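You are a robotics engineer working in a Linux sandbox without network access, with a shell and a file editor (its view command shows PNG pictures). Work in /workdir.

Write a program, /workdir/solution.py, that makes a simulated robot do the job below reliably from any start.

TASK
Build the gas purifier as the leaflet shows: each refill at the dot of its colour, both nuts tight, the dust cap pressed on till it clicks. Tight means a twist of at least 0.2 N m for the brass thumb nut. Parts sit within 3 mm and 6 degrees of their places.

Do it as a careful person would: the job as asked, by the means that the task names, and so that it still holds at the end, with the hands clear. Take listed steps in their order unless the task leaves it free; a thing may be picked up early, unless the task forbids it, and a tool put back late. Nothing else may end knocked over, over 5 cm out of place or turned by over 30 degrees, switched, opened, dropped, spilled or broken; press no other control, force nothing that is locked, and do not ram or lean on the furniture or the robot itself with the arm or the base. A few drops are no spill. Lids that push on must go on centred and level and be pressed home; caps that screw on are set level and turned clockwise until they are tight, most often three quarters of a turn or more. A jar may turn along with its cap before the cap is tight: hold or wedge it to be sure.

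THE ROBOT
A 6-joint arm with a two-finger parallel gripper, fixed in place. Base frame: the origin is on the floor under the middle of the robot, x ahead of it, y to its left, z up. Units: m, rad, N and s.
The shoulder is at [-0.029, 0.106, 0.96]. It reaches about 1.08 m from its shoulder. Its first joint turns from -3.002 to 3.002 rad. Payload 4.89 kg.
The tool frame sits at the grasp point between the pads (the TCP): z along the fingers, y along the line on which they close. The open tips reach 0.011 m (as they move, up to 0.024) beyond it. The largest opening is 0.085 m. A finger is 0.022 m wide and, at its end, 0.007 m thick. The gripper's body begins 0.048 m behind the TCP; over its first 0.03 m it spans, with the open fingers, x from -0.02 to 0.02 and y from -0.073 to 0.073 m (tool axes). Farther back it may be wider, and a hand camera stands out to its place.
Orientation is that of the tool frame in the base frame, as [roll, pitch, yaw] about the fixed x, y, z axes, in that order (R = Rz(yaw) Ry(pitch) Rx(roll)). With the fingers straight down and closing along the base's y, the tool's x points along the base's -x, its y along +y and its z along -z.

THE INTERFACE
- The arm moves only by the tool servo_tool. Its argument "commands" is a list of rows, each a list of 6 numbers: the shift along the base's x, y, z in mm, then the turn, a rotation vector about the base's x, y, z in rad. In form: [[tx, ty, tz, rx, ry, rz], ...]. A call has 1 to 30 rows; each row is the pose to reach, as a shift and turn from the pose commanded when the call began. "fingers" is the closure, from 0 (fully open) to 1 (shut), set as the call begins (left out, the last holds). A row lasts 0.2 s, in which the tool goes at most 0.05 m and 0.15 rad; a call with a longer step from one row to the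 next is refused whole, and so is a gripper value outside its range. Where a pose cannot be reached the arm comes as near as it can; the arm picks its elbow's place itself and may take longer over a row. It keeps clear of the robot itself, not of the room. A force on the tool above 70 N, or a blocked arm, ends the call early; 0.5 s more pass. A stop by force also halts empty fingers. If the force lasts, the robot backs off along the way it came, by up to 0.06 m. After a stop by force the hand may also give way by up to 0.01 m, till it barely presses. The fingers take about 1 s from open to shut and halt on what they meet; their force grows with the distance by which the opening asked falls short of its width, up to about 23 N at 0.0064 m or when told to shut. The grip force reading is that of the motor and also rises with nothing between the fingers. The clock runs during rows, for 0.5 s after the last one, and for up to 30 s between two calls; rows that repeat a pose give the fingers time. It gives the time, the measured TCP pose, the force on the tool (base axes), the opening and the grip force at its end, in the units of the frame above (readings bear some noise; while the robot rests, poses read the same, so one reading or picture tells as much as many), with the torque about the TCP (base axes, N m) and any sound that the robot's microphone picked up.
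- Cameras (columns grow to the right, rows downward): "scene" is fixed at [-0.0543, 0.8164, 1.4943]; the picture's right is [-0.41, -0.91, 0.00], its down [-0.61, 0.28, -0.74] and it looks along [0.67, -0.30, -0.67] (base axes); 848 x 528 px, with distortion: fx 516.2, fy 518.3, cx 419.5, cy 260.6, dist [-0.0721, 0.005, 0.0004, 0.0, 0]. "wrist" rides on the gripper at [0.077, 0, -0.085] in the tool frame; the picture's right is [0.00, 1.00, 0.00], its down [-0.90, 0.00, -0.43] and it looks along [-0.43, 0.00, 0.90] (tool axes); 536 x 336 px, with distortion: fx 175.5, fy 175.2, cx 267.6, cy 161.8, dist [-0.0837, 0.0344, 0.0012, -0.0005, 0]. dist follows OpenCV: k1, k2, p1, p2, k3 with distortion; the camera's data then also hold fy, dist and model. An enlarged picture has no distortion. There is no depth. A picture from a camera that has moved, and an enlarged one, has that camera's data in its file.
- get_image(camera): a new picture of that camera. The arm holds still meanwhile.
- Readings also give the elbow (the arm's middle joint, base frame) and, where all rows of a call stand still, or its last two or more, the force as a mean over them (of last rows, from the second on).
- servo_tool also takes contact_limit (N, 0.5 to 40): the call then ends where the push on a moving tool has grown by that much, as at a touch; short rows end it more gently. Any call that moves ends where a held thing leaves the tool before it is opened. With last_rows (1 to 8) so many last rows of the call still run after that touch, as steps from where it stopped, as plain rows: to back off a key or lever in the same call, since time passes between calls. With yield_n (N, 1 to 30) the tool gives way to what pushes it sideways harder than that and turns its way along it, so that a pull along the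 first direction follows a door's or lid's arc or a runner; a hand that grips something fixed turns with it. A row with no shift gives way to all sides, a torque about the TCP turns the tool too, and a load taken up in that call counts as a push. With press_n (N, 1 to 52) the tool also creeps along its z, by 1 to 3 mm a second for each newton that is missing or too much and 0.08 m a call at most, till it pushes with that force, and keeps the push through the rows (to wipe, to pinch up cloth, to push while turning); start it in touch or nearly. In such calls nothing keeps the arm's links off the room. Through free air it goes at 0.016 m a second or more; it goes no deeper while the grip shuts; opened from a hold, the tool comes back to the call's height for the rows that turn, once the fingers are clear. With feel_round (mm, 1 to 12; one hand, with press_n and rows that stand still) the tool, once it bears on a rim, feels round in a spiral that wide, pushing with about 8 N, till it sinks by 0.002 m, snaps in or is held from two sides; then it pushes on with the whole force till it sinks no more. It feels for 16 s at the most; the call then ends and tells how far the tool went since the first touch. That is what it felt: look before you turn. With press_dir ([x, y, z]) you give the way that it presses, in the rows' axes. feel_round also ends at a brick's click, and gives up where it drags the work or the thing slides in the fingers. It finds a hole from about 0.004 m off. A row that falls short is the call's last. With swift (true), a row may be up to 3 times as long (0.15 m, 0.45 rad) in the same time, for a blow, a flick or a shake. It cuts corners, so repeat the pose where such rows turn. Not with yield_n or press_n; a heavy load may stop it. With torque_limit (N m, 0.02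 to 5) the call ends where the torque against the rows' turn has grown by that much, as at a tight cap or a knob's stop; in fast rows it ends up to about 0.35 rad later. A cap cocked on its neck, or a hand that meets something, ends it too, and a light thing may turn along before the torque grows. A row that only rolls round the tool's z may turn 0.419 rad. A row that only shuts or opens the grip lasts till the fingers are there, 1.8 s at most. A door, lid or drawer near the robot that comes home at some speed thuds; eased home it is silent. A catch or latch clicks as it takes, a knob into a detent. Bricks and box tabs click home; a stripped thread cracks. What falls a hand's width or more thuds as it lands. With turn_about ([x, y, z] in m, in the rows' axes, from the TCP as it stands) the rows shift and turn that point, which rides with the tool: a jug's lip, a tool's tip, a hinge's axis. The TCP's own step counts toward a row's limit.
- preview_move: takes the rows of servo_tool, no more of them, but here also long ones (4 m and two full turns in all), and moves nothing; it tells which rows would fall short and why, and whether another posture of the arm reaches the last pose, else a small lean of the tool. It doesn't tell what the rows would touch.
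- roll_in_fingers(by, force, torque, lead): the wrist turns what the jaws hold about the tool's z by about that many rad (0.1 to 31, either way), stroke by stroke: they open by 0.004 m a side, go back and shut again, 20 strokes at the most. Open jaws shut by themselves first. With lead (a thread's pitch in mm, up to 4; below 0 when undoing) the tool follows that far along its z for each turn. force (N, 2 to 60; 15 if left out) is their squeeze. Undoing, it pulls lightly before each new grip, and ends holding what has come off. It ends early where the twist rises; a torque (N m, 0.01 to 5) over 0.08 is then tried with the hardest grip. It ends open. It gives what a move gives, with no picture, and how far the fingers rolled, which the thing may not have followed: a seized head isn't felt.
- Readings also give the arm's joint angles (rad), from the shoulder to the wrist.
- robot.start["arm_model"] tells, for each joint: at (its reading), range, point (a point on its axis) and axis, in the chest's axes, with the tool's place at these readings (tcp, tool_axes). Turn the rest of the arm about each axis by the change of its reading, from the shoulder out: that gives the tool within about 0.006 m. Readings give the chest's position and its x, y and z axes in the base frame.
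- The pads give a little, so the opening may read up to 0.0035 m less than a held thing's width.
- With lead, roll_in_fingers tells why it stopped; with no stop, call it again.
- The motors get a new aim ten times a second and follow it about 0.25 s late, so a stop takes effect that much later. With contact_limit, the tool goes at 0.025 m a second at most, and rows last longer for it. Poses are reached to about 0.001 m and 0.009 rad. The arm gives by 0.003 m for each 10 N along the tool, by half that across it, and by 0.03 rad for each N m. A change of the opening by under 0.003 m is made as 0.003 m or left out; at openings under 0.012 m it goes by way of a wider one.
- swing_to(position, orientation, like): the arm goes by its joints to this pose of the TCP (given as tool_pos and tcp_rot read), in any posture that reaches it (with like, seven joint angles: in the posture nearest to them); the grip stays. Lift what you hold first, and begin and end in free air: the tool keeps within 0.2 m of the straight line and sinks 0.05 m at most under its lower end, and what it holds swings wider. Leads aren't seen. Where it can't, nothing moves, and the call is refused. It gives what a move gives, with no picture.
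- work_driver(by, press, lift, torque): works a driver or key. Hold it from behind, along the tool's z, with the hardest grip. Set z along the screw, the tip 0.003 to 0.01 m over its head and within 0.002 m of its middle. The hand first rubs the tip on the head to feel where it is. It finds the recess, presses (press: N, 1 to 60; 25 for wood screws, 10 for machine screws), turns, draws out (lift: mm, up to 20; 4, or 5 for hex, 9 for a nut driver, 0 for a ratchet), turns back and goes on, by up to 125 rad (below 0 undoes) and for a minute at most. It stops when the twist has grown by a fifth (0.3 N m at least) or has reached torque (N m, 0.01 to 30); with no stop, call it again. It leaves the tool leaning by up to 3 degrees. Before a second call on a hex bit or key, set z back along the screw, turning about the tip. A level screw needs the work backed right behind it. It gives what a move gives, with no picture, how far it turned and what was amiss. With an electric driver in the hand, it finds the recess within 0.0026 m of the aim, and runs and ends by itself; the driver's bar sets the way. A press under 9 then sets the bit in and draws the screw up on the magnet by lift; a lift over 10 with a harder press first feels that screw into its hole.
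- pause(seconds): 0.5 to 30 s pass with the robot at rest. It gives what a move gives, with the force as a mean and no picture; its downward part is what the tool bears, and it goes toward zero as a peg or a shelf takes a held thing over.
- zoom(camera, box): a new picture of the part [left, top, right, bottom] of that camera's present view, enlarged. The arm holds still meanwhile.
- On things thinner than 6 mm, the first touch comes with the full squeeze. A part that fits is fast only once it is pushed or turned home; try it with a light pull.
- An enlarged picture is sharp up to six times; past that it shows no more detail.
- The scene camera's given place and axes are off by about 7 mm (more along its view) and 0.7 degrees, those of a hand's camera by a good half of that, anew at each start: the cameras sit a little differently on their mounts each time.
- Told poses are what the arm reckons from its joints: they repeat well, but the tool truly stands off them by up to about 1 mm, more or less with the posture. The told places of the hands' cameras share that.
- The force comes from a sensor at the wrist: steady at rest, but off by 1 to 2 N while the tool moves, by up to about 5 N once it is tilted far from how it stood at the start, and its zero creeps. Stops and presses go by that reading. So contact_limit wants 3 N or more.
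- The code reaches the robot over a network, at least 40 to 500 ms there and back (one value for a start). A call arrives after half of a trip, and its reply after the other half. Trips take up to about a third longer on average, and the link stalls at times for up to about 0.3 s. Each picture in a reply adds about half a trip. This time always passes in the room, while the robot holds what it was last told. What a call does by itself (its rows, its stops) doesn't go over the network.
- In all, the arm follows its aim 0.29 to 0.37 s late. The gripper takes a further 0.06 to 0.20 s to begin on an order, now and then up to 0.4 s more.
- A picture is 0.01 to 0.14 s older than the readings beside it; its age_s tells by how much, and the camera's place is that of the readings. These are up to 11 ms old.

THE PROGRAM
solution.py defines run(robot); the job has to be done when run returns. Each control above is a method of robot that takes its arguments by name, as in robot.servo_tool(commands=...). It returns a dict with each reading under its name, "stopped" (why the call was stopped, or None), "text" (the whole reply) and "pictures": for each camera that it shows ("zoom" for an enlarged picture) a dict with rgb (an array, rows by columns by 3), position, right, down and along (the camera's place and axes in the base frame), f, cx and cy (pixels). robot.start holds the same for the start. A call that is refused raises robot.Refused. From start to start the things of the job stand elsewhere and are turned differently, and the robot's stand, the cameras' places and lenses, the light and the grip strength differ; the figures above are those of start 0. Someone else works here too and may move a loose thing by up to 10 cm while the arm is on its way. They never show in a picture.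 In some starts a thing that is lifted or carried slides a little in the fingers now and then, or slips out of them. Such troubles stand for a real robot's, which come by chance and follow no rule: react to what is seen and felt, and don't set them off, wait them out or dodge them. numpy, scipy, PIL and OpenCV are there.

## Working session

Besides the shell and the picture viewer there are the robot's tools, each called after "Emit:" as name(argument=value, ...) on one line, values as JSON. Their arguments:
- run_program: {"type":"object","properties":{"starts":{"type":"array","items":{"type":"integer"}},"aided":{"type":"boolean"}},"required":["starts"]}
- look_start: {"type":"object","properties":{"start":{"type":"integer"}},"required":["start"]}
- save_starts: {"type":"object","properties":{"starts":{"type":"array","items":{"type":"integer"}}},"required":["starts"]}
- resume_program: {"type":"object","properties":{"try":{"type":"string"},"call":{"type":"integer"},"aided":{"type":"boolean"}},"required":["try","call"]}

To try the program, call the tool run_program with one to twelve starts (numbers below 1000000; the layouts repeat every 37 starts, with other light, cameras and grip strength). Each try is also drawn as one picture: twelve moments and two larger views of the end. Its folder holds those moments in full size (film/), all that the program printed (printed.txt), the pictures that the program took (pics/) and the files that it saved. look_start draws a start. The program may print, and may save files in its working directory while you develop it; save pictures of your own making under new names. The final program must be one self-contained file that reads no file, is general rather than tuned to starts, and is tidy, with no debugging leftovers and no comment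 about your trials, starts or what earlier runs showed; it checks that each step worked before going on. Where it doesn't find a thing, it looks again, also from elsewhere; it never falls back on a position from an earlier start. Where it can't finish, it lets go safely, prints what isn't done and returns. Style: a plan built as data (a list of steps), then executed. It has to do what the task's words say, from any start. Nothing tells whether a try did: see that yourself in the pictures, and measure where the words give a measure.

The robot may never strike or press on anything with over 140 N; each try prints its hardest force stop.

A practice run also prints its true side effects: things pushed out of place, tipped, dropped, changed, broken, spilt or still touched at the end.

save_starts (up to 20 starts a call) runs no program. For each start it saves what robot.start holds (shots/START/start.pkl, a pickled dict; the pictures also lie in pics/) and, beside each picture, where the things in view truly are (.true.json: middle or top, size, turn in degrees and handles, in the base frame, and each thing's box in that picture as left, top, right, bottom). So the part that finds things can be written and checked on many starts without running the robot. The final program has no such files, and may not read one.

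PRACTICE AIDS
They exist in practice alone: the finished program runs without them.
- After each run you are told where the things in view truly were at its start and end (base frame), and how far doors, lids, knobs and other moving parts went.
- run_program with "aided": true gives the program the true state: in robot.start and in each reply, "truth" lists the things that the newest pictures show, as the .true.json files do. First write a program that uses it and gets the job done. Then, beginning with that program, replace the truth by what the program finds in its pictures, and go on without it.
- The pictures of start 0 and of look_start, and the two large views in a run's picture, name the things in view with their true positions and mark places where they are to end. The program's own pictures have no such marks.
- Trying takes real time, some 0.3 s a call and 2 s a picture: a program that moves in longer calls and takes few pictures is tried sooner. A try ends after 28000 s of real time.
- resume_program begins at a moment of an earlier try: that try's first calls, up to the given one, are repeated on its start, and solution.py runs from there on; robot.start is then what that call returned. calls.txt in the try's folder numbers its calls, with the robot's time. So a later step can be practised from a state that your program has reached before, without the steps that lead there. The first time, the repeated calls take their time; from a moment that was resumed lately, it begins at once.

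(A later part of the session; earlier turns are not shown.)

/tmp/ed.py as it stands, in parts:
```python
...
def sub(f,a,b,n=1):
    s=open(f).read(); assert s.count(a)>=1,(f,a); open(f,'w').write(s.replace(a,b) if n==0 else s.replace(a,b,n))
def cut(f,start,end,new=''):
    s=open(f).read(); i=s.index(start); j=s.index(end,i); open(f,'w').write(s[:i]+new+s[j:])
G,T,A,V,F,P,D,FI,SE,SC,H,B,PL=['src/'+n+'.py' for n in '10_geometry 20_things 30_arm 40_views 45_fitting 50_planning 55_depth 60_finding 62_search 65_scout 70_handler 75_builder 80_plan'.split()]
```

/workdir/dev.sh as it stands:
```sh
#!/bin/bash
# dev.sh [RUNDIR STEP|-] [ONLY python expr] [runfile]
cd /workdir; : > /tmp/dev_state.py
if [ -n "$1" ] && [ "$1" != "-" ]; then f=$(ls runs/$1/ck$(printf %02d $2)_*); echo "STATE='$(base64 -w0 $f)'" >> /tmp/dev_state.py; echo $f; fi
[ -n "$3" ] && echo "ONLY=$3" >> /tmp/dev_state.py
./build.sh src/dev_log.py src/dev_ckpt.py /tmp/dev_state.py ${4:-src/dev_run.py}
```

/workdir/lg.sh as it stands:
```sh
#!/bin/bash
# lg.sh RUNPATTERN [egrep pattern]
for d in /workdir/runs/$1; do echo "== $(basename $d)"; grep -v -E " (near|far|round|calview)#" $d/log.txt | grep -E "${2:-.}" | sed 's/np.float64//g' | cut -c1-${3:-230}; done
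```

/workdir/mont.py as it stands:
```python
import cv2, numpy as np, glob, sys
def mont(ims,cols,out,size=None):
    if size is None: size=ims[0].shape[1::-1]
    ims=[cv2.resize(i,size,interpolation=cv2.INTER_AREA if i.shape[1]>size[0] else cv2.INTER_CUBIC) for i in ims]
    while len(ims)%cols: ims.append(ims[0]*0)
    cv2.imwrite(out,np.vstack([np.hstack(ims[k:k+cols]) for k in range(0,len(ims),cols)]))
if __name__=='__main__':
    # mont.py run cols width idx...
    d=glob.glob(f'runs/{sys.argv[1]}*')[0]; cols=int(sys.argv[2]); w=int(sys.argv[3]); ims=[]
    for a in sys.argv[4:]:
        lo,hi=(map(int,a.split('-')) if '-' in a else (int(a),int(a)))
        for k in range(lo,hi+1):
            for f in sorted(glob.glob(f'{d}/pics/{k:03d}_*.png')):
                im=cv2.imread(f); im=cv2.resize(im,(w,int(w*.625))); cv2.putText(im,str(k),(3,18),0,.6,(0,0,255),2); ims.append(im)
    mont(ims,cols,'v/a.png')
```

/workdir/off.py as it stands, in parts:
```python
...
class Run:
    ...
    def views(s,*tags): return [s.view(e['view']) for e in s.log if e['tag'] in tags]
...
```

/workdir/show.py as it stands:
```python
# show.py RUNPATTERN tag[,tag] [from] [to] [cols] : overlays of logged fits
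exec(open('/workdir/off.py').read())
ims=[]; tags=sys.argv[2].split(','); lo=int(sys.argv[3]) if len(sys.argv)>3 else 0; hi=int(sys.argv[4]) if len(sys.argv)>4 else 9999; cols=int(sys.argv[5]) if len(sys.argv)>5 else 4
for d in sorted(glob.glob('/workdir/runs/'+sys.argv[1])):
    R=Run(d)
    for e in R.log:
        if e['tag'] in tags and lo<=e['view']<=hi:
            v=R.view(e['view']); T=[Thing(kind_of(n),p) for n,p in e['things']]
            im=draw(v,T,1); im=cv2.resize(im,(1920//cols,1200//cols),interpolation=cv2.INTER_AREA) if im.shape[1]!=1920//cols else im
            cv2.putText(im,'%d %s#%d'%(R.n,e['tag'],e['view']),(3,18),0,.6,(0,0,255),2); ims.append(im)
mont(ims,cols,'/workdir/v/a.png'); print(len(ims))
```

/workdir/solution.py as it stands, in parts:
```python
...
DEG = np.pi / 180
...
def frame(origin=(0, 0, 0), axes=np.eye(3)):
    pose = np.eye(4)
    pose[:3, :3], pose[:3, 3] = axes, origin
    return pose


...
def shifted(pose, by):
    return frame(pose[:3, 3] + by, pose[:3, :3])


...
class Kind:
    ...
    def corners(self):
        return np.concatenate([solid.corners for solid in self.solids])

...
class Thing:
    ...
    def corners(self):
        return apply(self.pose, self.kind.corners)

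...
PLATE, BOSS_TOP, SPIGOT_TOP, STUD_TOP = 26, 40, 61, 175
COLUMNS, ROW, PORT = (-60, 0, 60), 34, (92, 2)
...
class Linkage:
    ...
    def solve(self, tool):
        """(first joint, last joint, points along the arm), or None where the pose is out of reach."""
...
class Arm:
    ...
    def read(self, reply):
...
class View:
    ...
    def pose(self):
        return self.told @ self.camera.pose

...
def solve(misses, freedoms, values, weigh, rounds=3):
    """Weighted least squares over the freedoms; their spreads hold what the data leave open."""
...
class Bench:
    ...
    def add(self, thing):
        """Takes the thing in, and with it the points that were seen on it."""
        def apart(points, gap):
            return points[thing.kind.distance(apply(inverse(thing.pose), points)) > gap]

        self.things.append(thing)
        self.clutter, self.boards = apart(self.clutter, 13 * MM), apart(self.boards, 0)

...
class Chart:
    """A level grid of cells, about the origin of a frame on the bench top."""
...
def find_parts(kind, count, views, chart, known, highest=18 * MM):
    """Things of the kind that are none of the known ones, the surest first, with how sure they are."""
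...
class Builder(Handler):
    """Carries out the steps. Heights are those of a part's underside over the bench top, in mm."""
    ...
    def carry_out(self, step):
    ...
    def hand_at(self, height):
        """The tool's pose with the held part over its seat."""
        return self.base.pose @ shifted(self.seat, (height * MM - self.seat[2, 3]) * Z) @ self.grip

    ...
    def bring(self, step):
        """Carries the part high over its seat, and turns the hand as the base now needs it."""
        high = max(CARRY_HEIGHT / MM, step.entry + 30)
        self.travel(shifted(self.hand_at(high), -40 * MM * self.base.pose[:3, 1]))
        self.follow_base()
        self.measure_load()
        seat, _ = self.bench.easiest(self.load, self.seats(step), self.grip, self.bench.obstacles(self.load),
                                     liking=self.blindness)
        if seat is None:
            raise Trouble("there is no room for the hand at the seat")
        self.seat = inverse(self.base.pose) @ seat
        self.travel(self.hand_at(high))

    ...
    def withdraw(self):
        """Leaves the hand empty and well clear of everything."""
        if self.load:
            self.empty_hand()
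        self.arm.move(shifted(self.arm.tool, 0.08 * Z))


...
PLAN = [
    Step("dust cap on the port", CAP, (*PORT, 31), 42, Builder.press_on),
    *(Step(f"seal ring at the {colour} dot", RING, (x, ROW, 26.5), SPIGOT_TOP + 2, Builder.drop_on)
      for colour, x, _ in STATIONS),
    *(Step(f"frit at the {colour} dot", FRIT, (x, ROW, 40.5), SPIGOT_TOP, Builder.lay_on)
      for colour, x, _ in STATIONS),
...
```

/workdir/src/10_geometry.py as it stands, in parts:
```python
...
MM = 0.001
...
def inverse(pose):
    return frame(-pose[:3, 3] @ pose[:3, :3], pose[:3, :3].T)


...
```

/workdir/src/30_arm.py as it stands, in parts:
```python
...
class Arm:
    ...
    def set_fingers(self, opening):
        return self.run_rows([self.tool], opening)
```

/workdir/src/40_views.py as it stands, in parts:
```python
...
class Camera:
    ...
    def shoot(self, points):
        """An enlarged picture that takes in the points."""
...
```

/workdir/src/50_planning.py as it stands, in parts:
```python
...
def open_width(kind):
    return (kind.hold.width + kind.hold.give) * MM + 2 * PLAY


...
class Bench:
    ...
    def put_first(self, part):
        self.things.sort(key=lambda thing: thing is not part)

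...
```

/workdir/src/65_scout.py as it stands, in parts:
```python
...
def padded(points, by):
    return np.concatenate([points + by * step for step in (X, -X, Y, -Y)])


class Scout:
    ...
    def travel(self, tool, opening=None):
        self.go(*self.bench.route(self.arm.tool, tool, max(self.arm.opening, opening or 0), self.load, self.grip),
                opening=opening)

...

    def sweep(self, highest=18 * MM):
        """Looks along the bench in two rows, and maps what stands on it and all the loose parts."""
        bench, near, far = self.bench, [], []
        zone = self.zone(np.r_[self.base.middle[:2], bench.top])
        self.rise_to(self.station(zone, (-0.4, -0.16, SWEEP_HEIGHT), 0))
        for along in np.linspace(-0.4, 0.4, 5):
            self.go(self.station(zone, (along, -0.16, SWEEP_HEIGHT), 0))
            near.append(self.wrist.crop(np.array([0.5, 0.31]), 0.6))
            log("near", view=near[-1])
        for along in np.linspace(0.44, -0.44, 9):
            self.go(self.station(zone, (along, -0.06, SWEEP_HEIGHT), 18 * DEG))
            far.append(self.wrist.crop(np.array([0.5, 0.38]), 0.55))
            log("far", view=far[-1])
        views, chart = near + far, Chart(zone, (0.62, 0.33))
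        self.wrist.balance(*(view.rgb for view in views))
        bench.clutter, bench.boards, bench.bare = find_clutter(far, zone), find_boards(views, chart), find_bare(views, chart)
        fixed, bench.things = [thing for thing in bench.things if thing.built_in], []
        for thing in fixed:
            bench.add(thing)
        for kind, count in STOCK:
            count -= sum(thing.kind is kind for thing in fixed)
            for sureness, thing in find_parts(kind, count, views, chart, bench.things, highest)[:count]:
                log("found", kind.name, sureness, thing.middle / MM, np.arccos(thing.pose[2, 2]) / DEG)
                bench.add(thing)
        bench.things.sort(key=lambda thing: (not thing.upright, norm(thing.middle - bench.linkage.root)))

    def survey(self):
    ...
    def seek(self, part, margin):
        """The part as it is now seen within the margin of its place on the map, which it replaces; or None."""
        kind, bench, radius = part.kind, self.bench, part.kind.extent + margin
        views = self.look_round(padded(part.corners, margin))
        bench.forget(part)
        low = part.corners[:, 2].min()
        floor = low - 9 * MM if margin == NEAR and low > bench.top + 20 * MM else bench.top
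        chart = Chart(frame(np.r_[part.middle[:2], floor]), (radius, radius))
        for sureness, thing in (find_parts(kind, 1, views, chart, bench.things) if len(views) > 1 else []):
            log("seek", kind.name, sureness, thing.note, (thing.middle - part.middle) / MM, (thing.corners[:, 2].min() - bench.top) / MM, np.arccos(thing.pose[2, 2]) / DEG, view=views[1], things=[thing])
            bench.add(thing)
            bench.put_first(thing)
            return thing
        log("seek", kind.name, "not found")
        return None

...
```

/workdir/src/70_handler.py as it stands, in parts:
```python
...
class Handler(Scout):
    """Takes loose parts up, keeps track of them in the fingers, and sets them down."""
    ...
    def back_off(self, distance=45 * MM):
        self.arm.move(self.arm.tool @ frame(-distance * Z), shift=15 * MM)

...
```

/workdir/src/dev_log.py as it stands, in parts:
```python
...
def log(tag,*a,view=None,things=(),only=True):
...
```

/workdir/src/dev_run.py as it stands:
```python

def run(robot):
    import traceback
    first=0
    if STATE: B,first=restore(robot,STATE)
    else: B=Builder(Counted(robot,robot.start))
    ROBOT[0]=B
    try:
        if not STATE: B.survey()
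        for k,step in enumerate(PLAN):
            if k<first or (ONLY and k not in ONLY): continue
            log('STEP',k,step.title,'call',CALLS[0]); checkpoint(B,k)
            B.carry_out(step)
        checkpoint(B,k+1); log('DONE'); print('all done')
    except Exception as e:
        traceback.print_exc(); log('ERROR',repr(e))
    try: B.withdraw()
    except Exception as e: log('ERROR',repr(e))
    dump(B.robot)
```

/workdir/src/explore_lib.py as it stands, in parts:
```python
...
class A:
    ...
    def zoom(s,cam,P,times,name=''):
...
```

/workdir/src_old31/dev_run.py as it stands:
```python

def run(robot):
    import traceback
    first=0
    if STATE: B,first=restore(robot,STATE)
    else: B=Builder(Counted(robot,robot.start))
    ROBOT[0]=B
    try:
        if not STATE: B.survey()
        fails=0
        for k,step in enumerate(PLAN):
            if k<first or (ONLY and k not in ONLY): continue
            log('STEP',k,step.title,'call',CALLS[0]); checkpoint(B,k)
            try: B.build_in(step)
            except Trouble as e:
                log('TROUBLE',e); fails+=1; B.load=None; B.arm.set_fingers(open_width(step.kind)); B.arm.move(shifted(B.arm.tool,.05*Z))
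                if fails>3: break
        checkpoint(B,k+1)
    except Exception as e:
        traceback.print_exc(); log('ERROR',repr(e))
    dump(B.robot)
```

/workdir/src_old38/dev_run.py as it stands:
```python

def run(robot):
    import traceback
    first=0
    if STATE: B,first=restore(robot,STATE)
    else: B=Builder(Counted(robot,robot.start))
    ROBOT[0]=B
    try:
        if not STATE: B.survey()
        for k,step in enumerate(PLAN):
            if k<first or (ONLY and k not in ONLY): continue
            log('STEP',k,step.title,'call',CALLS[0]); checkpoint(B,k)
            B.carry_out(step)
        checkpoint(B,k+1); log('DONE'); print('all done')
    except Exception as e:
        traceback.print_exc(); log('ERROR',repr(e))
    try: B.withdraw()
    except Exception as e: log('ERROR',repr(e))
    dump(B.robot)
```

View /workdir/v/a.png

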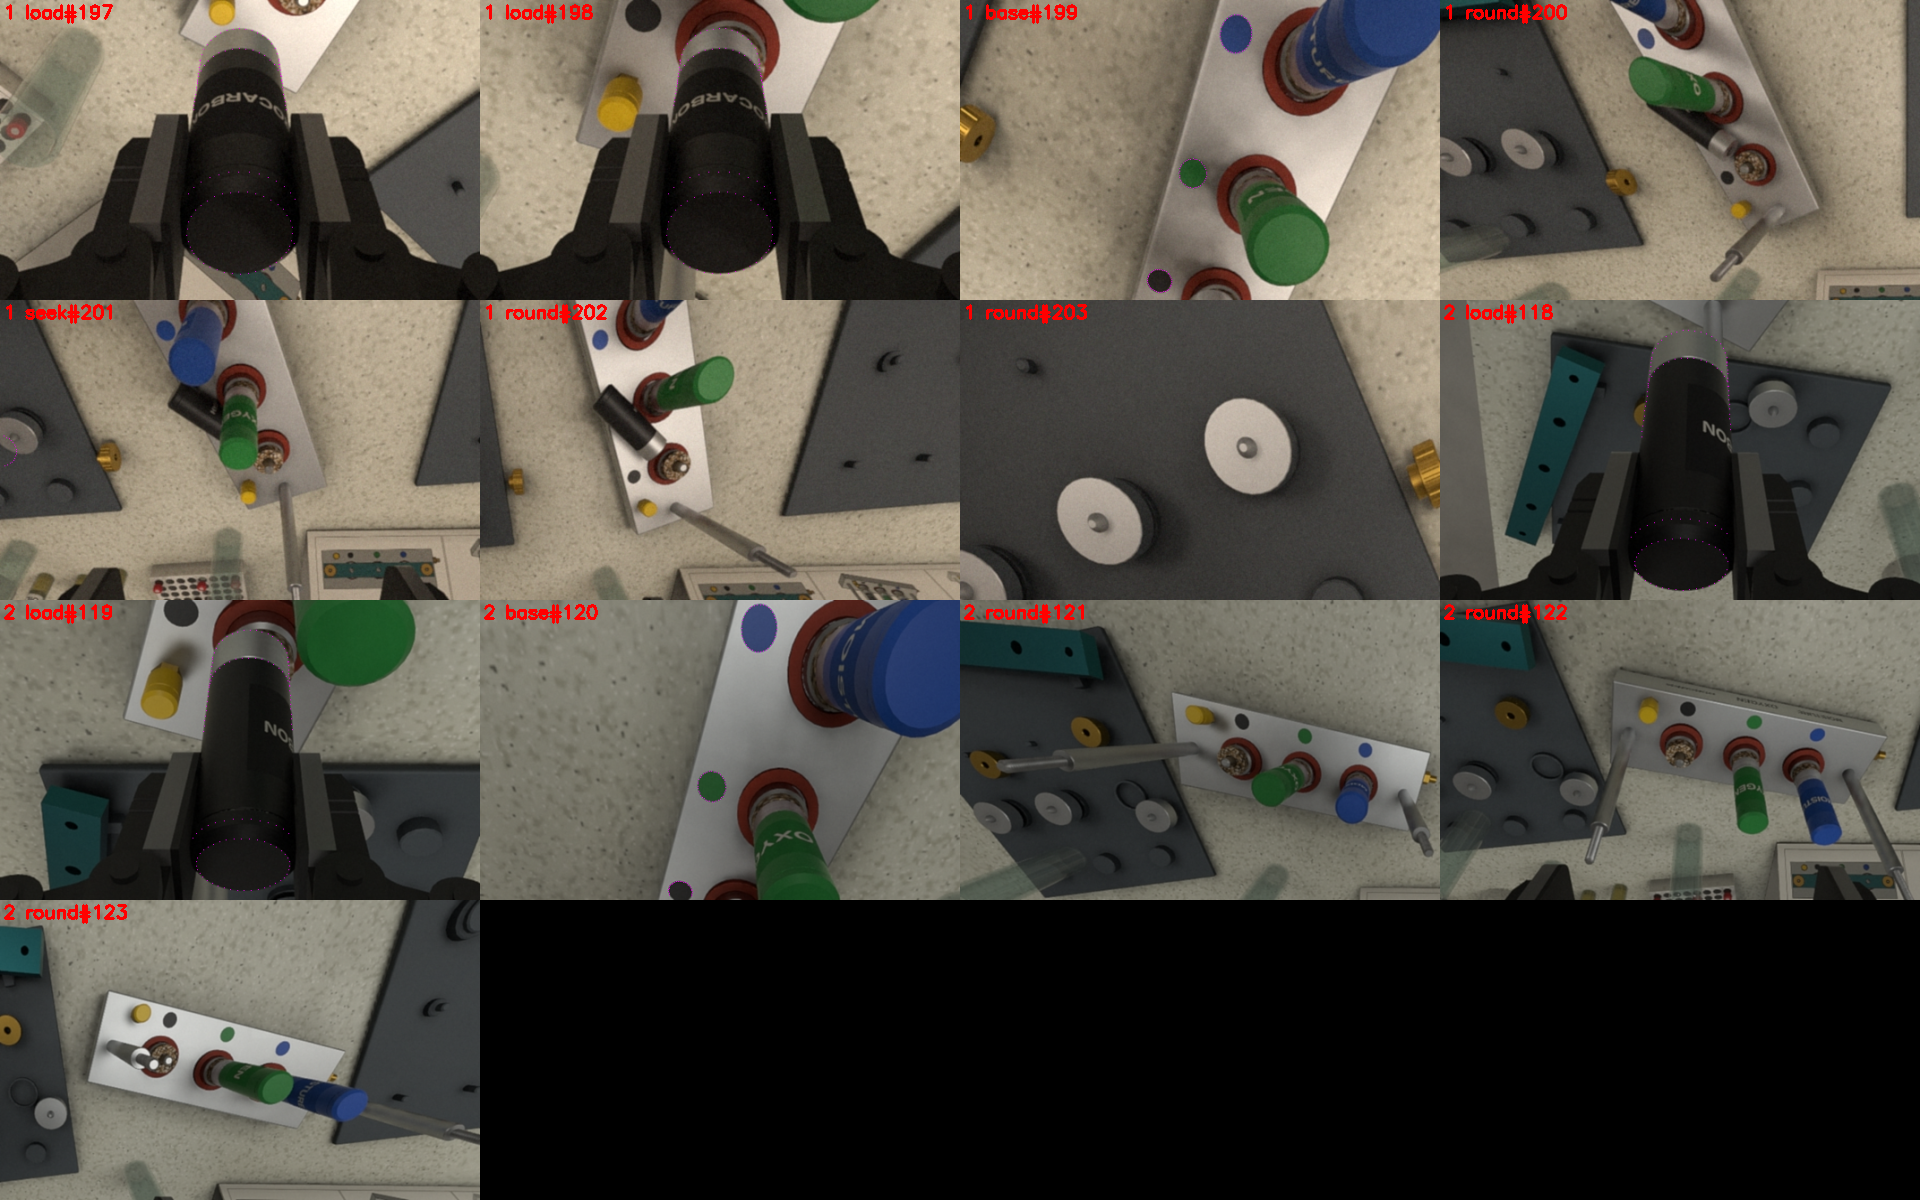

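```bash
cd /workdir; cat src/dev_x.py; cat > src/dev_x.py <<'EOF'

def snap(B,tag,part):
    pts=padded(part.corners,25*MM)
    log(tag,B.arm.opening/MM,B.arm.force,B.arm.torque,view=B.wrist.shoot(pts),things=[part])
    log(tag+'S',view=B.scene.shoot(padded(part.corners,60*MM)),things=[])
def let_go(self):
    part, self.load = self.load, None
    part.pose = self.arm.tool @ inverse(self.grip)
    watch='refill' in part.kind.name
    if watch: snap(self,'seated',part)
    self.arm.set_fingers(open_width(part.kind))
    if watch: snap(self,'opened',part)
    self.back_off()
    if watch: snap(self,'backed',part)
    self.bench.put_first(part)
    return part
Handler.let_go=let_go
ATTEMPTS=1
EOF
cat src/dev_run.py >> src/dev_x.py; ./dev.sh - - "[5,6,8,9]" src/dev_x.py
```

```text
def run(robot):
    import traceback
    B=ROBOT[0]=Builder(Counted(robot,robot.start))
    try:
        B.survey()
        for k in range(3):
            log('RING',k); step=PLAN[1+k]; VARIANT[0]=k!=1; checkpoint(B,1+k)
            try:
                B.fetch(step,0)
                log('held',B.arm.opening/MM,view=B.wrist.shoot(padded(apply(B.arm.tool@inverse(B.grip),RING.corners),.015)))
                B.bring(step); B.drop_on(step)
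            except Trouble as e:
                log('TROUBLE',e); B.bench.loose(RING)[0].built_in=True; B.load=None; B.arm.set_fingers(.05); B.back_off()
    except Exception as e:
        traceback.print_exc(); log('ERROR',repr(e))
    dump(B.robot)
```

Emit:
run_program(starts=[1,2,7,12], aided=true)

```text
start 1: the program ran to its end; ended at 231 s after 159 calls; force stops 0; side effects: none; picture: runs/040_start1/film.png
truly, at the start (base frame, m): purifier base middle [0.61, 0.444, 0.838], turned 62.0 degrees; red seal ring middle [0.29, 0.66, 0.768], turned -46.0 degrees; bronze frit middle [0.34, 0.709, 0.768], turned -46.0 degrees; blue moisture refill middle [0.527, 0.649, 0.794], turned 17.0 degrees; clear sleeve middle [0.781, 0.565, 0.801], turned -138.0 degrees; sleeve head middle [0.771, 0.325, 0.772], turned -45.0 degrees; red seal ring middle [0.342, 0.606, 0.768], turned -46.0 degrees; bronze frit middle [0.393, 0.655, 0.768], turned -46.0 degrees; green oxygen refill middle [0.463, 0.77, 0.794], turned 170.0 degrees; clear sleeve middle [0.964, 0.375, 0.801], turned -93.0 degrees; sleeve head middle [0.824, 0.272, 0.772], turned -45.0 degrees; red seal ring middle [0.395, 0.552, 0.768], turned -46.0 degrees; bronze frit middle [0.445, 0.601, 0.768], turned -46.0 degrees; black hydrocarbon refill middle [0.48, 0.711, 0.794], turned -70.0 degrees; clear sleeve middle [0.919, 0.302, 0.809], turned 71.0 degrees; sleeve head middle [0.877, 0.219, 0.772], turned -45.0 degrees
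truly, at the end (base frame, m): purifier base middle [0.61, 0.444, 0.838], turned 62.0 degrees; red seal ring middle [0.29, 0.66, 0.768], turned -46.0 degrees; bronze frit middle [0.34, 0.709, 0.768], turned -46.0 degrees; blue moisture refill middle [0.527, 0.649, 0.794], turned 17.0 degrees; clear sleeve middle [0.781, 0.565, 0.801], turned -138.0 degrees; sleeve head middle [0.771, 0.325, 0.772], turned -45.0 degrees; red seal ring middle [0.342, 0.606, 0.768], turned -46.0 degrees; bronze frit middle [0.639, 0.504, 0.795], turned 5.0 degrees; green oxygen refill middle [0.61, 0.452, 0.836], turned -48.0 degrees; clear sleeve middle [0.964, 0.375, 0.801], turned -93.0 degrees; sleeve head middle [0.824, 0.272, 0.772], turned -45.0 degrees; red seal ring middle [0.395, 0.552, 0.768], turned -46.0 degrees; bronze frit middle [0.61, 0.452, 0.795], turned 45.0 degrees; black hydrocarbon refill middle [0.64, 0.504, 0.836], turned -28.0 degrees; clear sleeve middle [0.919, 0.302, 0.809], turned 71.0 degrees; sleeve head middle [0.877, 0.219, 0.772], turned -45.0 degrees
all done

start 2: the program ran to its end; ended at 221 s after 159 calls; force stops 0; side effects: none; picture: runs/040_start2/film.png
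truly, at the start (base frame, m): purifier base middle [0.656, 0.51, 0.838], turned -65.0 degrees; red seal ring middle [0.331, 0.699, 0.768], turned -45.0 degrees; bronze frit middle [0.38, 0.749, 0.768], turned -45.0 degrees; blue moisture refill middle [0.55, 0.706, 0.794], turned -45.0 degrees; clear sleeve middle [0.98, 0.431, 0.801], turned -121.0 degrees; sleeve head middle [0.802, 0.398, 0.772], turned -118.0 degrees; red seal ring middle [0.384, 0.646, 0.768], turned -45.0 degrees; bronze frit middle [0.433, 0.695, 0.768], turned -45.0 degrees; green oxygen refill middle [0.468, 0.822, 0.794], turned -36.0 degrees; clear sleeve middle [0.806, 0.541, 0.801], turned 76.0 degrees; sleeve head middle [0.859, 0.308, 0.772], turned -45.0 degrees; red seal ring middle [0.437, 0.593, 0.768], turned -45.0 degrees; bronze frit middle [0.486, 0.642, 0.768], turned -45.0 degrees; black hydrocarbon refill middle [0.509, 0.778, 0.794], turned 168.0 degrees; clear sleeve middle [0.936, 0.32, 0.809], turned -101.0 degrees; sleeve head middle [0.912, 0.255, 0.772], turned -45.0 degrees
truly, at the end (base frame, m): purifier base middle [0.656, 0.51, 0.838], turned -65.0 degrees; red seal ring middle [0.331, 0.699, 0.768], turned -45.0 degrees; bronze frit middle [0.38, 0.749, 0.768], turned -45.0 degrees; blue moisture refill middle [0.55, 0.706, 0.794], turned -45.0 degrees; clear sleeve middle [0.98, 0.431, 0.801], turned -121.0 degrees; sleeve head middle [0.802, 0.398, 0.772], turned -118.0 degrees; red seal ring middle [0.384, 0.646, 0.768], turned -45.0 degrees; bronze frit middle [0.688, 0.451, 0.795], turned -20.0 degrees; green oxygen refill middle [0.662, 0.505, 0.836], turned -61.0 degrees; clear sleeve middle [0.806, 0.541, 0.801], turned 76.0 degrees; sleeve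 head middle [0.859, 0.308, 0.772], turned -45.0 degrees; red seal ring middle [0.437, 0.593, 0.768], turned -45.0 degrees; bronze frit middle [0.663, 0.505, 0.795], turned -70.0 degrees; black hydrocarbon refill middle [0.687, 0.451, 0.836], turned 143.0 degrees; clear sleeve middle [0.936, 0.32, 0.809], turned -101.0 degrees; sleeve head middle [0.912, 0.255, 0.772], turned -45.0 degrees
all done

start 7: the program ran to its end; ended at 145 s after 84 calls; force stops 0; side effects: none; picture: runs/040_start7/film.png
truly, at the start (base frame, m): purifier base middle [0.534, 0.521, 0.838], turned -86.0 degrees; red seal ring middle [0.224, 0.73, 0.768], turned -42.0 degrees; bronze frit middle [0.271, 0.782, 0.768], turned -42.0 degrees; blue moisture refill middle [0.435, 0.827, 0.794], turned -4.0 degrees; clear sleeve middle [0.938, 0.247, 0.801], turned -9.0 degrees; sleeve head middle [0.747, 0.412, 0.772], turned -154.0 degrees; red seal ring middle [0.28, 0.68, 0.768], turned -42.0 degrees; bronze frit middle [0.327, 0.732, 0.768], turned -42.0 degrees; green oxygen refill middle [0.371, 0.84, 0.794], turned 47.0 degrees; clear sleeve middle [0.862, 0.463, 0.801], turned 7.0 degrees; sleeve head middle [0.726, 0.356, 0.772], turned 40.0 degrees; red seal ring middle [0.336, 0.63, 0.768], turned -42.0 degrees; bronze frit middle [0.383, 0.682, 0.768], turned -42.0 degrees; black hydrocarbon refill middle [0.387, 0.799, 0.794], turned -42.0 degrees; clear sleeve middle [0.947, 0.375, 0.801], turned 21.0 degrees; sleeve head middle [0.836, 0.32, 0.772], turned 170.0 degrees
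truly, at the end (base frame, m): purifier base middle [0.534, 0.521, 0.838], turned -86.0 degrees; red seal ring middle [0.224, 0.73, 0.768], turned -42.0 degrees; bronze frit middle [0.271, 0.782, 0.768], turned -42.0 degrees; blue moisture refill middle [0.435, 0.827, 0.794], turned -4.0 degrees; clear sleeve middle [0.938, 0.247, 0.801], turned -9.0 degrees; sleeve head middle [0.747, 0.412, 0.772], turned -154.0 degrees; red seal ring middle [0.28, 0.68, 0.768], turned -42.0 degrees; bronze frit middle [0.327, 0.732, 0.768], turned -53.0 degrees; green oxygen refill middle [0.371, 0.84, 0.794], turned 47.0 degrees; clear sleeve middle [0.862, 0.463, 0.801], turned 7.0 degrees; sleeve head middle [0.726, 0.356, 0.772], turned 40.0 degrees; red seal ring middle [0.336, 0.63, 0.768], turned -42.0 degrees; bronze frit middle [0.538, 0.514, 0.795], turned -88.0 degrees; black hydrocarbon refill middle [0.387, 0.799, 0.794], turned -42.0 degrees; clear sleeve middle [0.947, 0.375, 0.801], turned 21.0 degrees; teal clamp bar middle [0.711, 0.155, 0.762], turned -58.0 degrees
frit at the black dot: stopped in row 1: the held thing left the tool; the commanded pose is now the measured one
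Traceback (most recent call last):
  File "solution.py", line 2002, in run
    B.carry_out(step)
    ~~~~~~~~~~~^^^^^^
  File "solution.py", line 1693, in carry_out
    raise Trouble(f"{ATTEMPTS} attempts have failed")
<run_path>.Trouble: 1 attempts have failed

start 12: the program ran to its end; ended at 231 s after 177 calls; force stops 0; side effects: none; picture: runs/040_start12/film.png
truly, at the start (base frame, m): purifier base middle [0.611, -0.119, 0.838], turned -21.0 degrees; red seal ring middle [0.525, 0.265, 0.768], turned -90.0 degrees; bronze frit middle [0.595, 0.265, 0.768], turned -90.0 degrees; blue moisture refill middle [0.692, 0.079, 0.794], turned -91.0 degrees; clear sleeve middle [0.792, -0.411, 0.801], turned 150.0 degrees; sleeve head middle [0.625, -0.315, 0.772], turned -90.0 degrees; red seal ring middle [0.525, 0.19, 0.768], turned -90.0 degrees; bronze frit middle [0.595, 0.19, 0.768], turned -90.0 degrees; green oxygen refill middle [0.76, 0.355, 0.786], turned -143.0 degrees; clear sleeve middle [0.745, -0.559, 0.801], turned 171.0 degrees; sleeve head middle [0.625, -0.39, 0.772], turned -90.0 degrees; red seal ring middle [0.525, 0.115, 0.768], turned -90.0 degrees; bronze frit middle [0.595, 0.115, 0.768], turned -90.0 degrees; black hydrocarbon refill middle [0.717, 0.195, 0.794], turned -77.0 degrees; clear sleeve middle [0.713, -0.427, 0.809], turned 152.0 degrees; sleeve head middle [0.625, -0.465, 0.772], turned -90.0 degrees
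truly, at the end (base frame, m): purifier base middle [0.611, -0.119, 0.838], turned -21.0 degrees; red seal ring middle [0.525, 0.265, 0.768], turned -90.0 degrees; bronze frit middle [0.595, 0.265, 0.768], turned -90.0 degrees; blue moisture refill middle [0.692, 0.079, 0.794], turned -91.0 degrees; clear sleeve middle [0.792, -0.411, 0.801], turned 150.0 degrees; sleeve head middle [0.625, -0.315, 0.772], turned -90.0 degrees; red seal ring middle [0.525, 0.19, 0.768], turned -90.0 degrees; bronze frit middle [0.675, -0.14, 0.795], turned -91.0 degrees; green oxygen refill middle [0.619, -0.119, 0.836], turned -104.0 degrees; clear sleeve middle [0.745, -0.559, 0.801], turned 171.0 degrees; sleeve head middle [0.625, -0.39, 0.772], turned -90.0 degrees; red seal ring middle [0.525, 0.115, 0.768], turned -90.0 degrees; bronze frit middle [0.62, -0.119, 0.795], turned -20.0 degrees; black hydrocarbon refill middle [0.676, -0.141, 0.836], turned -73.0 degrees; clear sleeve middle [0.713, -0.427, 0.809], turned 152.0 degrees; sleeve head middle [0.625, -0.465, 0.772], turned -90.0 degrees
all done
```

```bash
cd /workdir; ./lg.sh '040_*' 'STEP|carry|lined|lower|feel|top|seated#|opened#|backed#|TROUBLE|heard|grip|down' 170; python3 show.py '040_start[12]' seated,opened,backed,seatedS,openedS,backedS 0 9999 6
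```

```text
== 040_start1
  50.5 STEP 5 frit at the green dot call 42
  86.3 carry ((0.7588892598923284), 0, -100)
  92.8 down 0.00
  94.2 grip 24.90 21.70 [-0.30 -0.50 0.50]
 107.0 lined [-0.30 0.54 23.00]
 110.2 lower [-0.44 0.58 -1.20] [0.00 0.30 0.50] [-0.03 -0.04 0.02]
 117.0 top -1.68 [-0.50 -0.70 -0.10]
 118.2 STEP 6 frit at the black dot call 68
 125.5 carry ((2.1468881752337214), -5, -140)
 130.8 down 0.00
 132.2 grip 24.90 21.60 [-0.80 -0.20 0.30]
 142.8 lined [-0.04 0.21 23.40]
 145.8 lower [-0.17 0.03 -1.30] [0.30 0.30 0.70] [-0.03 -0.01 0.03]
 152.4 top -2.16 [-0.40 0.40 0.60]
 153.5 STEP 8 green refill at its dot call 94
 159.6 carry ((0.6946172353507845), -5, -100)
 166.9 down 0.00
 168.3 grip 23.60 21.50 [-0.60 0.00 0.70]
 180.9 lined [0.17 0.36 15.11]
 183.2 lower [-0.30 0.57 -0.09] [-0.20 -0.20 1.00] [0.06 -0.08 0.02]
 183.2 seated#45 23.60 [-0.20 -0.20 1.00] [0.06 -0.08 0.02]
 184.7 opened#47 33.60 [-0.30 -0.20 0.50] [0.02 -0.05 0.02]
 186.6 backed#49 33.60 [-0.40 -0.20 -0.10] [0.01 -0.08 0.02]
 190.7 top -2.03 [-1.00 -0.30 1.30]
 191.9 STEP 9 black refill at its dot call 126
 198.8 carry ((0.8618775623960839), 0, -150)
 206.4 down 0.00
 207.8 grip 23.60 21.60 [-0.10 -0.60 0.20]
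 218.4 lined [-0.05 -0.15 14.29]
 221.0 lower [0.05 -0.33 -0.81] [-0.80 0.00 0.20] [0.03 -0.13 0.03]
 221.0 seated#59 23.60 [-0.80 0.00 0.20] [0.03 -0.13 0.03]
 222.7 opened#61 33.60 [-1.20 -0.50 -0.10] [0.09 -0.16 0.03]
 224.6 backed#63 33.60 [0.00 -0.70 -0.30] [0.11 0.00 0.00]
 228.7 top -1.31 [-0.20 -0.90 0.60]
== 040_start12
  61.7 STEP 5 frit at the green dot call 60
  91.7 carry ((0.5875044173368537), 0, -100)
  98.3 down 0.00
  99.5 grip 24.80 35.70 [-0.40 -0.70 0.40]
 111.1 lined [-0.01 0.09 23.19]
 114.1 lower [0.41 -0.23 -0.71] [0.10 0.00 0.70] [0.02 0.03 0.01]
 120.3 top -1.08 [-0.50 0.10 0.50]
 121.4 STEP 6 frit at the black dot call 86
 127.9 carry ((1.6789984410241166), -5, -140)
 133.1 down 0.00
 134.4 grip 24.40 35.80 [-0.20 -1.10 0.10]
 144.5 lined [-0.64 -0.01 23.63]
 147.9 lower [-0.42 -0.15 -0.47] [0.30 0.10 -0.10] [-0.03 0.03 -0.01]
 154.2 top -0.83 [0.00 0.50 0.20]
 155.3 STEP 8 green refill at its dot call 112
 162.8 carry ((0.24153539457459006), 0, -100)
 169.1 down 0.00
 170.6 grip 24.00 36.20 [0.20 0.00 0.50]
 182.0 lined [-0.16 0.47 14.10]
 184.4 lower [0.15 0.29 -0.60] [-0.10 -0.20 -0.10] [-0.02 -0.01 0.00]
 184.4 seated#60 24.00 [-0.10 -0.20 -0.10] [-0.02 -0.01 0.00]
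 185.8 opened#62 34.40 [0.20 -0.10 0.10] [-0.01 0.03 0.00]
 187.7 backed#64 34.40 [0.30 0.20 -0.40] [-0.05 0.04 -0.02]
 191.7 top -1.05 [-0.20 0.20 0.10]
 192.8 STEP 9 black refill at its dot call 144
 199.3 carry ((0.7867076413817541), 0, -150)
 206.5 down 0.00
 208.0 grip 24.00 36.20 [0.20 0.10 0.20]
 218.6 lined [0.18 -0.32 14.62]
 221.0 lower [0.52 -0.09 -0.68] [0.20 -0.30 0.00] [0.04 0.04 -0.02]
 221.0 seated#74 23.60 [0.20 -0.30 0.00] [0.04 0.04 -0.02]
 222.4 opened#76 34.40 [0.10 -0.30 0.00] [0.03 0.04 -0.03]
 224.3 backed#78 34.40 [-0.30 -0.30 0.00] [0.02 -0.02 -0.04]
 228.3 top -0.78 [0.30 -0.90 0.70]
== 040_start2
  49.5 STEP 5 frit at the green dot call 42
  78.8 carry ((0.3527615084447437), 0, -90)
  85.3 down 0.00
  86.9 grip 24.70 40.40 [1.00 -0.70 1.00]
  98.3 lined [-0.11 0.19 23.49]
 101.3 lower [-0.25 0.14 -0.41] [1.60 -0.90 0.60] [0.11 0.19 0.01]
 107.9 top -1.04 [1.10 0.30 1.10]
 109.2 STEP 6 frit at the black dot call 68
 115.7 carry ((1.13468879099774), 5, -40)
 121.1 down 0.00
 122.7 grip 24.70 40.20 [-0.30 -0.10 0.70]
 133.2 lined [-0.53 0.66 23.28]
 136.4 lower [-0.39 0.71 -1.42] [1.40 -0.20 0.50] [0.02 0.17 -0.02]
 143.0 top -1.65 [0.30 -0.40 1.20]
 144.2 STEP 8 green refill at its dot call 94
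 150.7 carry ((1.858926105227239), -15, -90)
 157.8 down 0.00
 159.2 grip 24.00 40.60 [0.40 0.10 1.60]
 170.2 lined [0.73 -0.50 14.05]
 172.8 lower [0.36 -0.10 -1.05] [1.40 0.20 2.10] [0.01 0.13 -0.01]
 172.8 seated#45 24.00 [1.40 0.20 2.10] [0.01 0.13 -0.01]
 174.5 opened#47 34.30 [1.10 0.30 1.50] [-0.06 0.17 -0.02]
 176.4 backed#49 34.30 [0.20 -0.30 1.40] [0.01 0.04 -0.02]
 180.7 top -2.07 [0.80 -0.20 1.90]
 181.9 STEP 9 black refill at its dot call 126
 187.8 carry ((2.3294123139067606), -15, -130)
 195.9 down 0.00
 197.3 grip 24.00 41.00 [1.00 -0.30 2.10]
 208.2 lined [-0.57 0.18 15.03]
 210.8 lower [-0.07 -0.16 -0.87] [1.50 -0.20 2.10] [0.03 0.18 -0.02]
 210.8 seated#59 24.00 [1.50 -0.20 2.10] [0.03 0.18 -0.02]
 212.5 opened#61 34.30 [1.20 0.10 1.50] [0.00 0.19 -0.03]
 214.4 backed#63 34.30 [0.90 0.00 1.50] [0.01 0.16 -0.04]
 218.8 top -1.89 [0.40 -0.40 2.20]
== 040_start7
  55.0 STEP 5 frit at the green dot call 42
  89.7 carry ((0.38378440026772737), 0, -90)
  96.8 down 0.00
  98.2 grip 24.80 29.10 [-0.20 0.00 0.30]
 110.9 lined [-0.01 -0.49 23.76]
 114.0 lower [-0.02 -0.59 0.46] [0.20 0.20 0.10] [-0.03 0.00 0.02]
 121.1 top -1.45 [0.00 0.10 0.70]
 122.3 STEP 6 frit at the black dot call 68
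 129.7 carry ((1.0785114973470749), 5, -40)
 135.4 down 0.00
 136.9 grip 24.40 28.70 [0.40 -0.20 0.20]
 140.7 TROUBLE stopped in row 1: the held thing left the tool; the commanded pose is now the measured one
24
```

View /workdir/v/a.png

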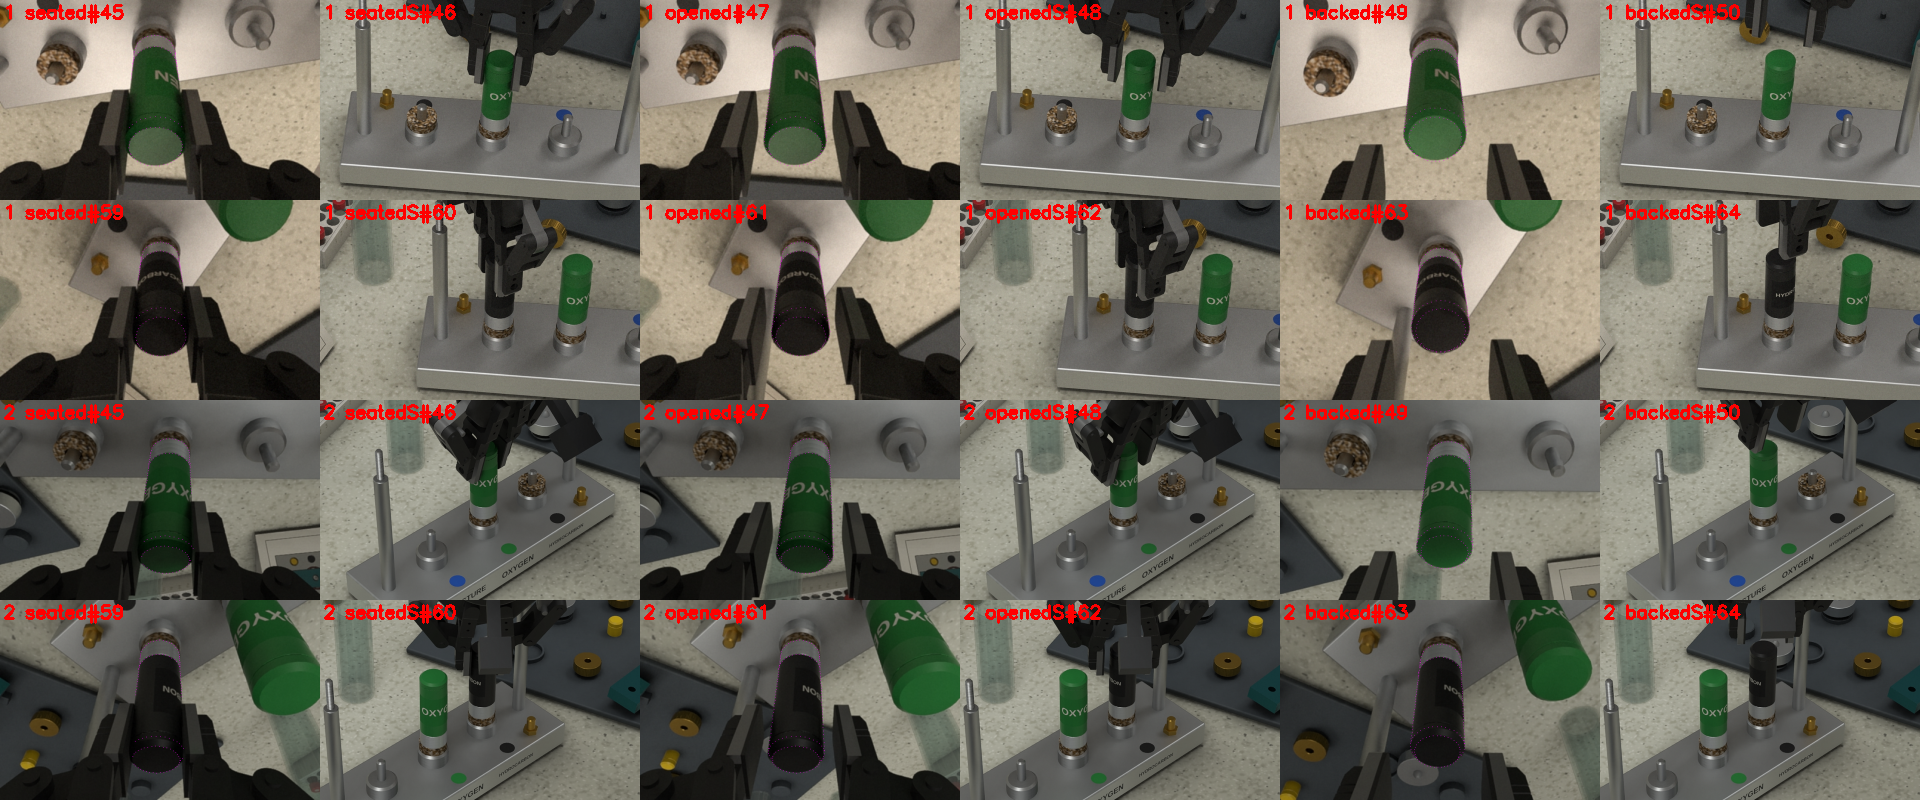

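```bash
cd /workdir
cat > src/90_run.py <<'EOF'


def run(robot):
    builder, left = Builder(robot), list(PLAN)
    try:
        builder.survey()
        while left:
            builder.carry_out(left[0])
            print(f"Done: {left.pop(0).title}")
    except (Trouble, robot.Refused) as trouble:
        print(f"Giving up: {trouble}")
        print("Not done:", "; ".join(step.title for step in left))
    builder.withdraw()
EOF
python3 - <<'EOF'
exec(open('/workdir/v/ed.py').read())
sub(SC,'''    def sweep(self, highest=18 * MM):''','''    def spot(self, kind, count, views, chart, highest=18 * MM):
        """Up to so many unmapped parts of the kind on the chart or, where some are missing, on the base's plate."""
        found = find_parts(kind, count, views, chart, self.bench.things, highest)[:count]
        if len(found) < count:
            plate = Chart(self.base.pose @ frame(np.array([0, ROW, PLATE - 1]) * MM), (0.15, 0.07))
            found += find_parts(kind, count - len(found), views, plate, self.bench.things + [part for _, part in found])
        log("spot", kind.name, [(round(s, 2), np.round(t.middle / MM), round(np.arccos(t.pose[2, 2]) / DEG)) for s, t in found])
        return [part for _, part in found[:count]]

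    def sweep(self, highest=18 * MM):''')
cut(SC,'''            count -= sum(thing.kind is kind for thing in fixed)''','''        bench.things.sort(''','''            count -= sum(thing.kind is kind for thing in fixed)
            for part in self.spot(kind, count, views, chart, highest) if count else []:
                bench.add(part)
''')
cut(SC,'''        for sureness, thing in (find_parts(kind, 1''','''        log("seek", kind.name, "not found")''','''        for thing in self.spot(kind, 1, views, chart) if len(views) > 1 else []:
            log("seek", kind.name, thing.note, (thing.middle - part.middle) / MM, (thing.corners[:, 2].min() - bench.top) / MM, np.arccos(thing.pose[2, 2]) / DEG, view=views[1], things=[thing])
            bench.add(thing)
            bench.put_first(thing)
            return thing
''')
sub(B,'''        self.travel(shifted(self.hand_at(high), -40 * MM * self.base.pose[:3, 1]))
''','''        before = shifted(self.hand_at(high), -40 * MM * self.base.pose[:3, 1])
        self.travel(before if self.arm.linkage.solve(shifted(before, 20 * MM * Z)) else self.hand_at(high))
''')
EOF
sed -n '/def spot/,/def survey/p' src/65_scout.py; cat v/ed.py
cat > /tmp/res.py <<'EOF'
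import numpy as np
from scipy.spatial.transform import Rotation
def run(robot):
    s=robot.start; print(s['t'],s['opening'],s['tool_pos'],s['contact_force'])
    z=Rotation.from_euler('xyz',s['tcp_rot']).as_matrix()[:,2]
    def pics():
        robot.zoom(camera='wrist',box=[134,84,402,252]); robot.zoom(camera='scene',box=[330,150,610,325])
    pics()
    r=robot.servo_tool(commands=[[0]*6],fingers=1-34/85); print(r['t'],r['opening'],r['contact_force'],[l for l in r['text'].splitlines() if 'heard' in l])
    pics()
    r=robot.servo_tool(commands=[[*(-z*k),0,0,0] for k in (15,30,45,45)]); print(r['t'],r['opening'],r['contact_force'],[l for l in r['text'].splitlines() if 'heard' in l])
    pics()
EOF
cp /tmp/res.py solution.py
```

```text
    def spot(self, kind, count, views, chart, highest=18 * MM):
        """Up to so many unmapped parts of the kind on the chart or, where some are missing, on the base's plate."""
        found = find_parts(kind, count, views, chart, self.bench.things, highest)[:count]
        if len(found) < count:
            plate = Chart(self.base.pose @ frame(np.array([0, ROW, PLATE - 1]) * MM), (0.15, 0.07))
            found += find_parts(kind, count - len(found), views, plate, self.bench.things + [part for _, part in found])
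        log("spot", kind.name, [(round(s, 2), np.round(t.middle / MM), round(np.arccos(t.pose[2, 2]) / DEG)) for s, t in found])
        return [part for _, part in found[:count]]

    def sweep(self, highest=18 * MM):
        """Looks along the bench in two rows, and maps what stands on it and all the loose parts."""
        bench, near, far = self.bench, [], []
        zone = self.zone(np.r_[self.base.middle[:2], bench.top])
        self.rise_to(self.station(zone, (-0.4, -0.16, SWEEP_HEIGHT), 0))
        for along in np.linspace(-0.4, 0.4, 5):
            self.go(self.station(zone, (along, -0.16, SWEEP_HEIGHT), 0))
            near.append(self.wrist.crop(np.array([0.5, 0.31]), 0.6))
            log("near", view=near[-1])
        for along in np.linspace(0.44, -0.44, 9):
            self.go(self.station(zone, (along, -0.06, SWEEP_HEIGHT), 18 * DEG))
            far.append(self.wrist.crop(np.array([0.5, 0.38]), 0.55))
            log("far", view=far[-1])
        views, chart = near + far, Chart(zone, (0.62, 0.33))
        self.wrist.balance(*(view.rgb for view in views))
        bench.clutter, bench.boards, bench.bare = find_clutter(far, zone), find_boards(views, chart), find_bare(views, chart)
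        fixed, bench.things = [thing for thing in bench.things if thing.built_in], []
        for thing in fixed:
            bench.add(thing)
        for kind, count in STOCK:
            count -= sum(thing.kind is kind for thing in fixed)
            for part in self.spot(kind, count, views, chart, highest) if count else []:
                bench.add(part)
        bench.things.sort(key=lambda thing: (not thing.upright, norm(thing.middle - bench.linkage.root)))

    def survey(self):
import os; os.chdir('/workdir')
def sub(f,a,b,n=1):
    s=open(f).read(); assert s.count(a)>=1,(f,a); open(f,'w').write(s.replace(a,b) if n==0 else s.replace(a,b,n))
def cut(f,start,end,new=''):
    s=open(f).read(); i=s.index(start); j=s.index(end,i); open(f,'w').write(s[:i]+new+s[j:])
G,T,A,V,F,P,D,FI,SE,SC,H,B,PL=['src/'+n+'.py' for n in '10_geometry 20_things 30_arm 40_views 45_fitting 50_planning 55_depth 60_finding 62_search 65_scout 70_handler 75_builder 80_plan'.split()]
```

Emit:
resume_program(try="032_start2", call=469, aided=true)

```text
start 2: the program ran to its end; ended at 691 s after 8 calls; force stops 0; side effects: pur refill2 on the floor; picture: runs/041_start2/film.png
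truly, at the start (base frame, m): purifier base middle [0.656, 0.51, 0.838], turned -65.0 degrees; red seal ring middle [0.331, 0.699, 0.768], turned -45.0 degrees; bronze frit middle [0.38, 0.749, 0.768], turned -45.0 degrees; blue moisture refill middle [0.55, 0.706, 0.794], turned -45.0 degrees; clear sleeve middle [0.98, 0.431, 0.801], turned -121.0 degrees; sleeve head middle [0.802, 0.398, 0.772], turned -118.0 degrees; red seal ring middle [0.384, 0.646, 0.768], turned -45.0 degrees; bronze frit middle [0.433, 0.695, 0.768], turned -45.0 degrees; green oxygen refill middle [0.468, 0.822, 0.794], turned -36.0 degrees; clear sleeve middle [0.806, 0.541, 0.801], turned 76.0 degrees; sleeve head middle [0.859, 0.308, 0.772], turned -45.0 degrees; red seal ring middle [0.437, 0.593, 0.768], turned -45.0 degrees; bronze frit middle [0.486, 0.642, 0.768], turned -45.0 degrees; black hydrocarbon refill middle [0.509, 0.778, 0.794], turned 168.0 degrees; clear sleeve middle [0.936, 0.32, 0.809], turned -101.0 degrees; sleeve head middle [0.912, 0.255, 0.772], turned -45.0 degrees
truly, at the end (base frame, m): purifier base middle [0.656, 0.51, 0.838], turned -65.0 degrees; red seal ring middle [0.688, 0.451, 0.779], turned -30.0 degrees; bronze frit middle [0.688, 0.45, 0.795], turned -32.0 degrees; blue moisture refill middle [0.637, 0.559, 0.836], turned -11.0 degrees; clear sleeve middle [0.98, 0.431, 0.801], turned -121.0 degrees; sleeve head middle [0.802, 0.398, 0.772], turned -118.0 degrees; red seal ring middle [0.662, 0.505, 0.779], turned -109.0 degrees; bronze frit middle [0.662, 0.505, 0.795], turned -70.0 degrees; green oxygen refill middle [0.662, 0.505, 0.836], turned -71.0 degrees; clear sleeve middle [0.806, 0.541, 0.801], turned 76.0 degrees; sleeve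 head middle [0.859, 0.308, 0.772], turned -45.0 degrees; red seal ring middle [0.637, 0.559, 0.779], turned -21.0 degrees; bronze frit middle [0.637, 0.559, 0.795], turned -22.0 degrees; clear sleeve middle [0.936, 0.32, 0.809], turned -101.0 degrees; sleeve head middle [0.912, 0.255, 0.772], turned -45.0 degrees; teal clamp bar middle [0.754, 0.206, 0.767], turned -58.0 degrees
686.7 0.0235 [0.6696, 0.4624, 0.8686] [2.1, -0.8, 2.4]
688.3 0.0343 [2.0, -0.8, 1.9] []
690.2 0.0343 [2.3, -0.4, 1.8] ['heard: thud, thud']
```

```bash
cd /workdir; ls runs/041_start2/pics | tail; python3 -c "
import cv2,glob
from mont import mont
f=sorted(glob.glob('runs/041_start2/pics/*zoom.png'))[-6:]
ims=[cv2.resize(cv2.imread(x),(900,562)) for x in f]
mont(ims,2,'v/a.png')"
```

```text
517_zoom.json
517_zoom.png
519_zoom.json
519_zoom.png
520_zoom.json
520_zoom.png
522_zoom.json
522_zoom.png
523_zoom.json
523_zoom.png
```

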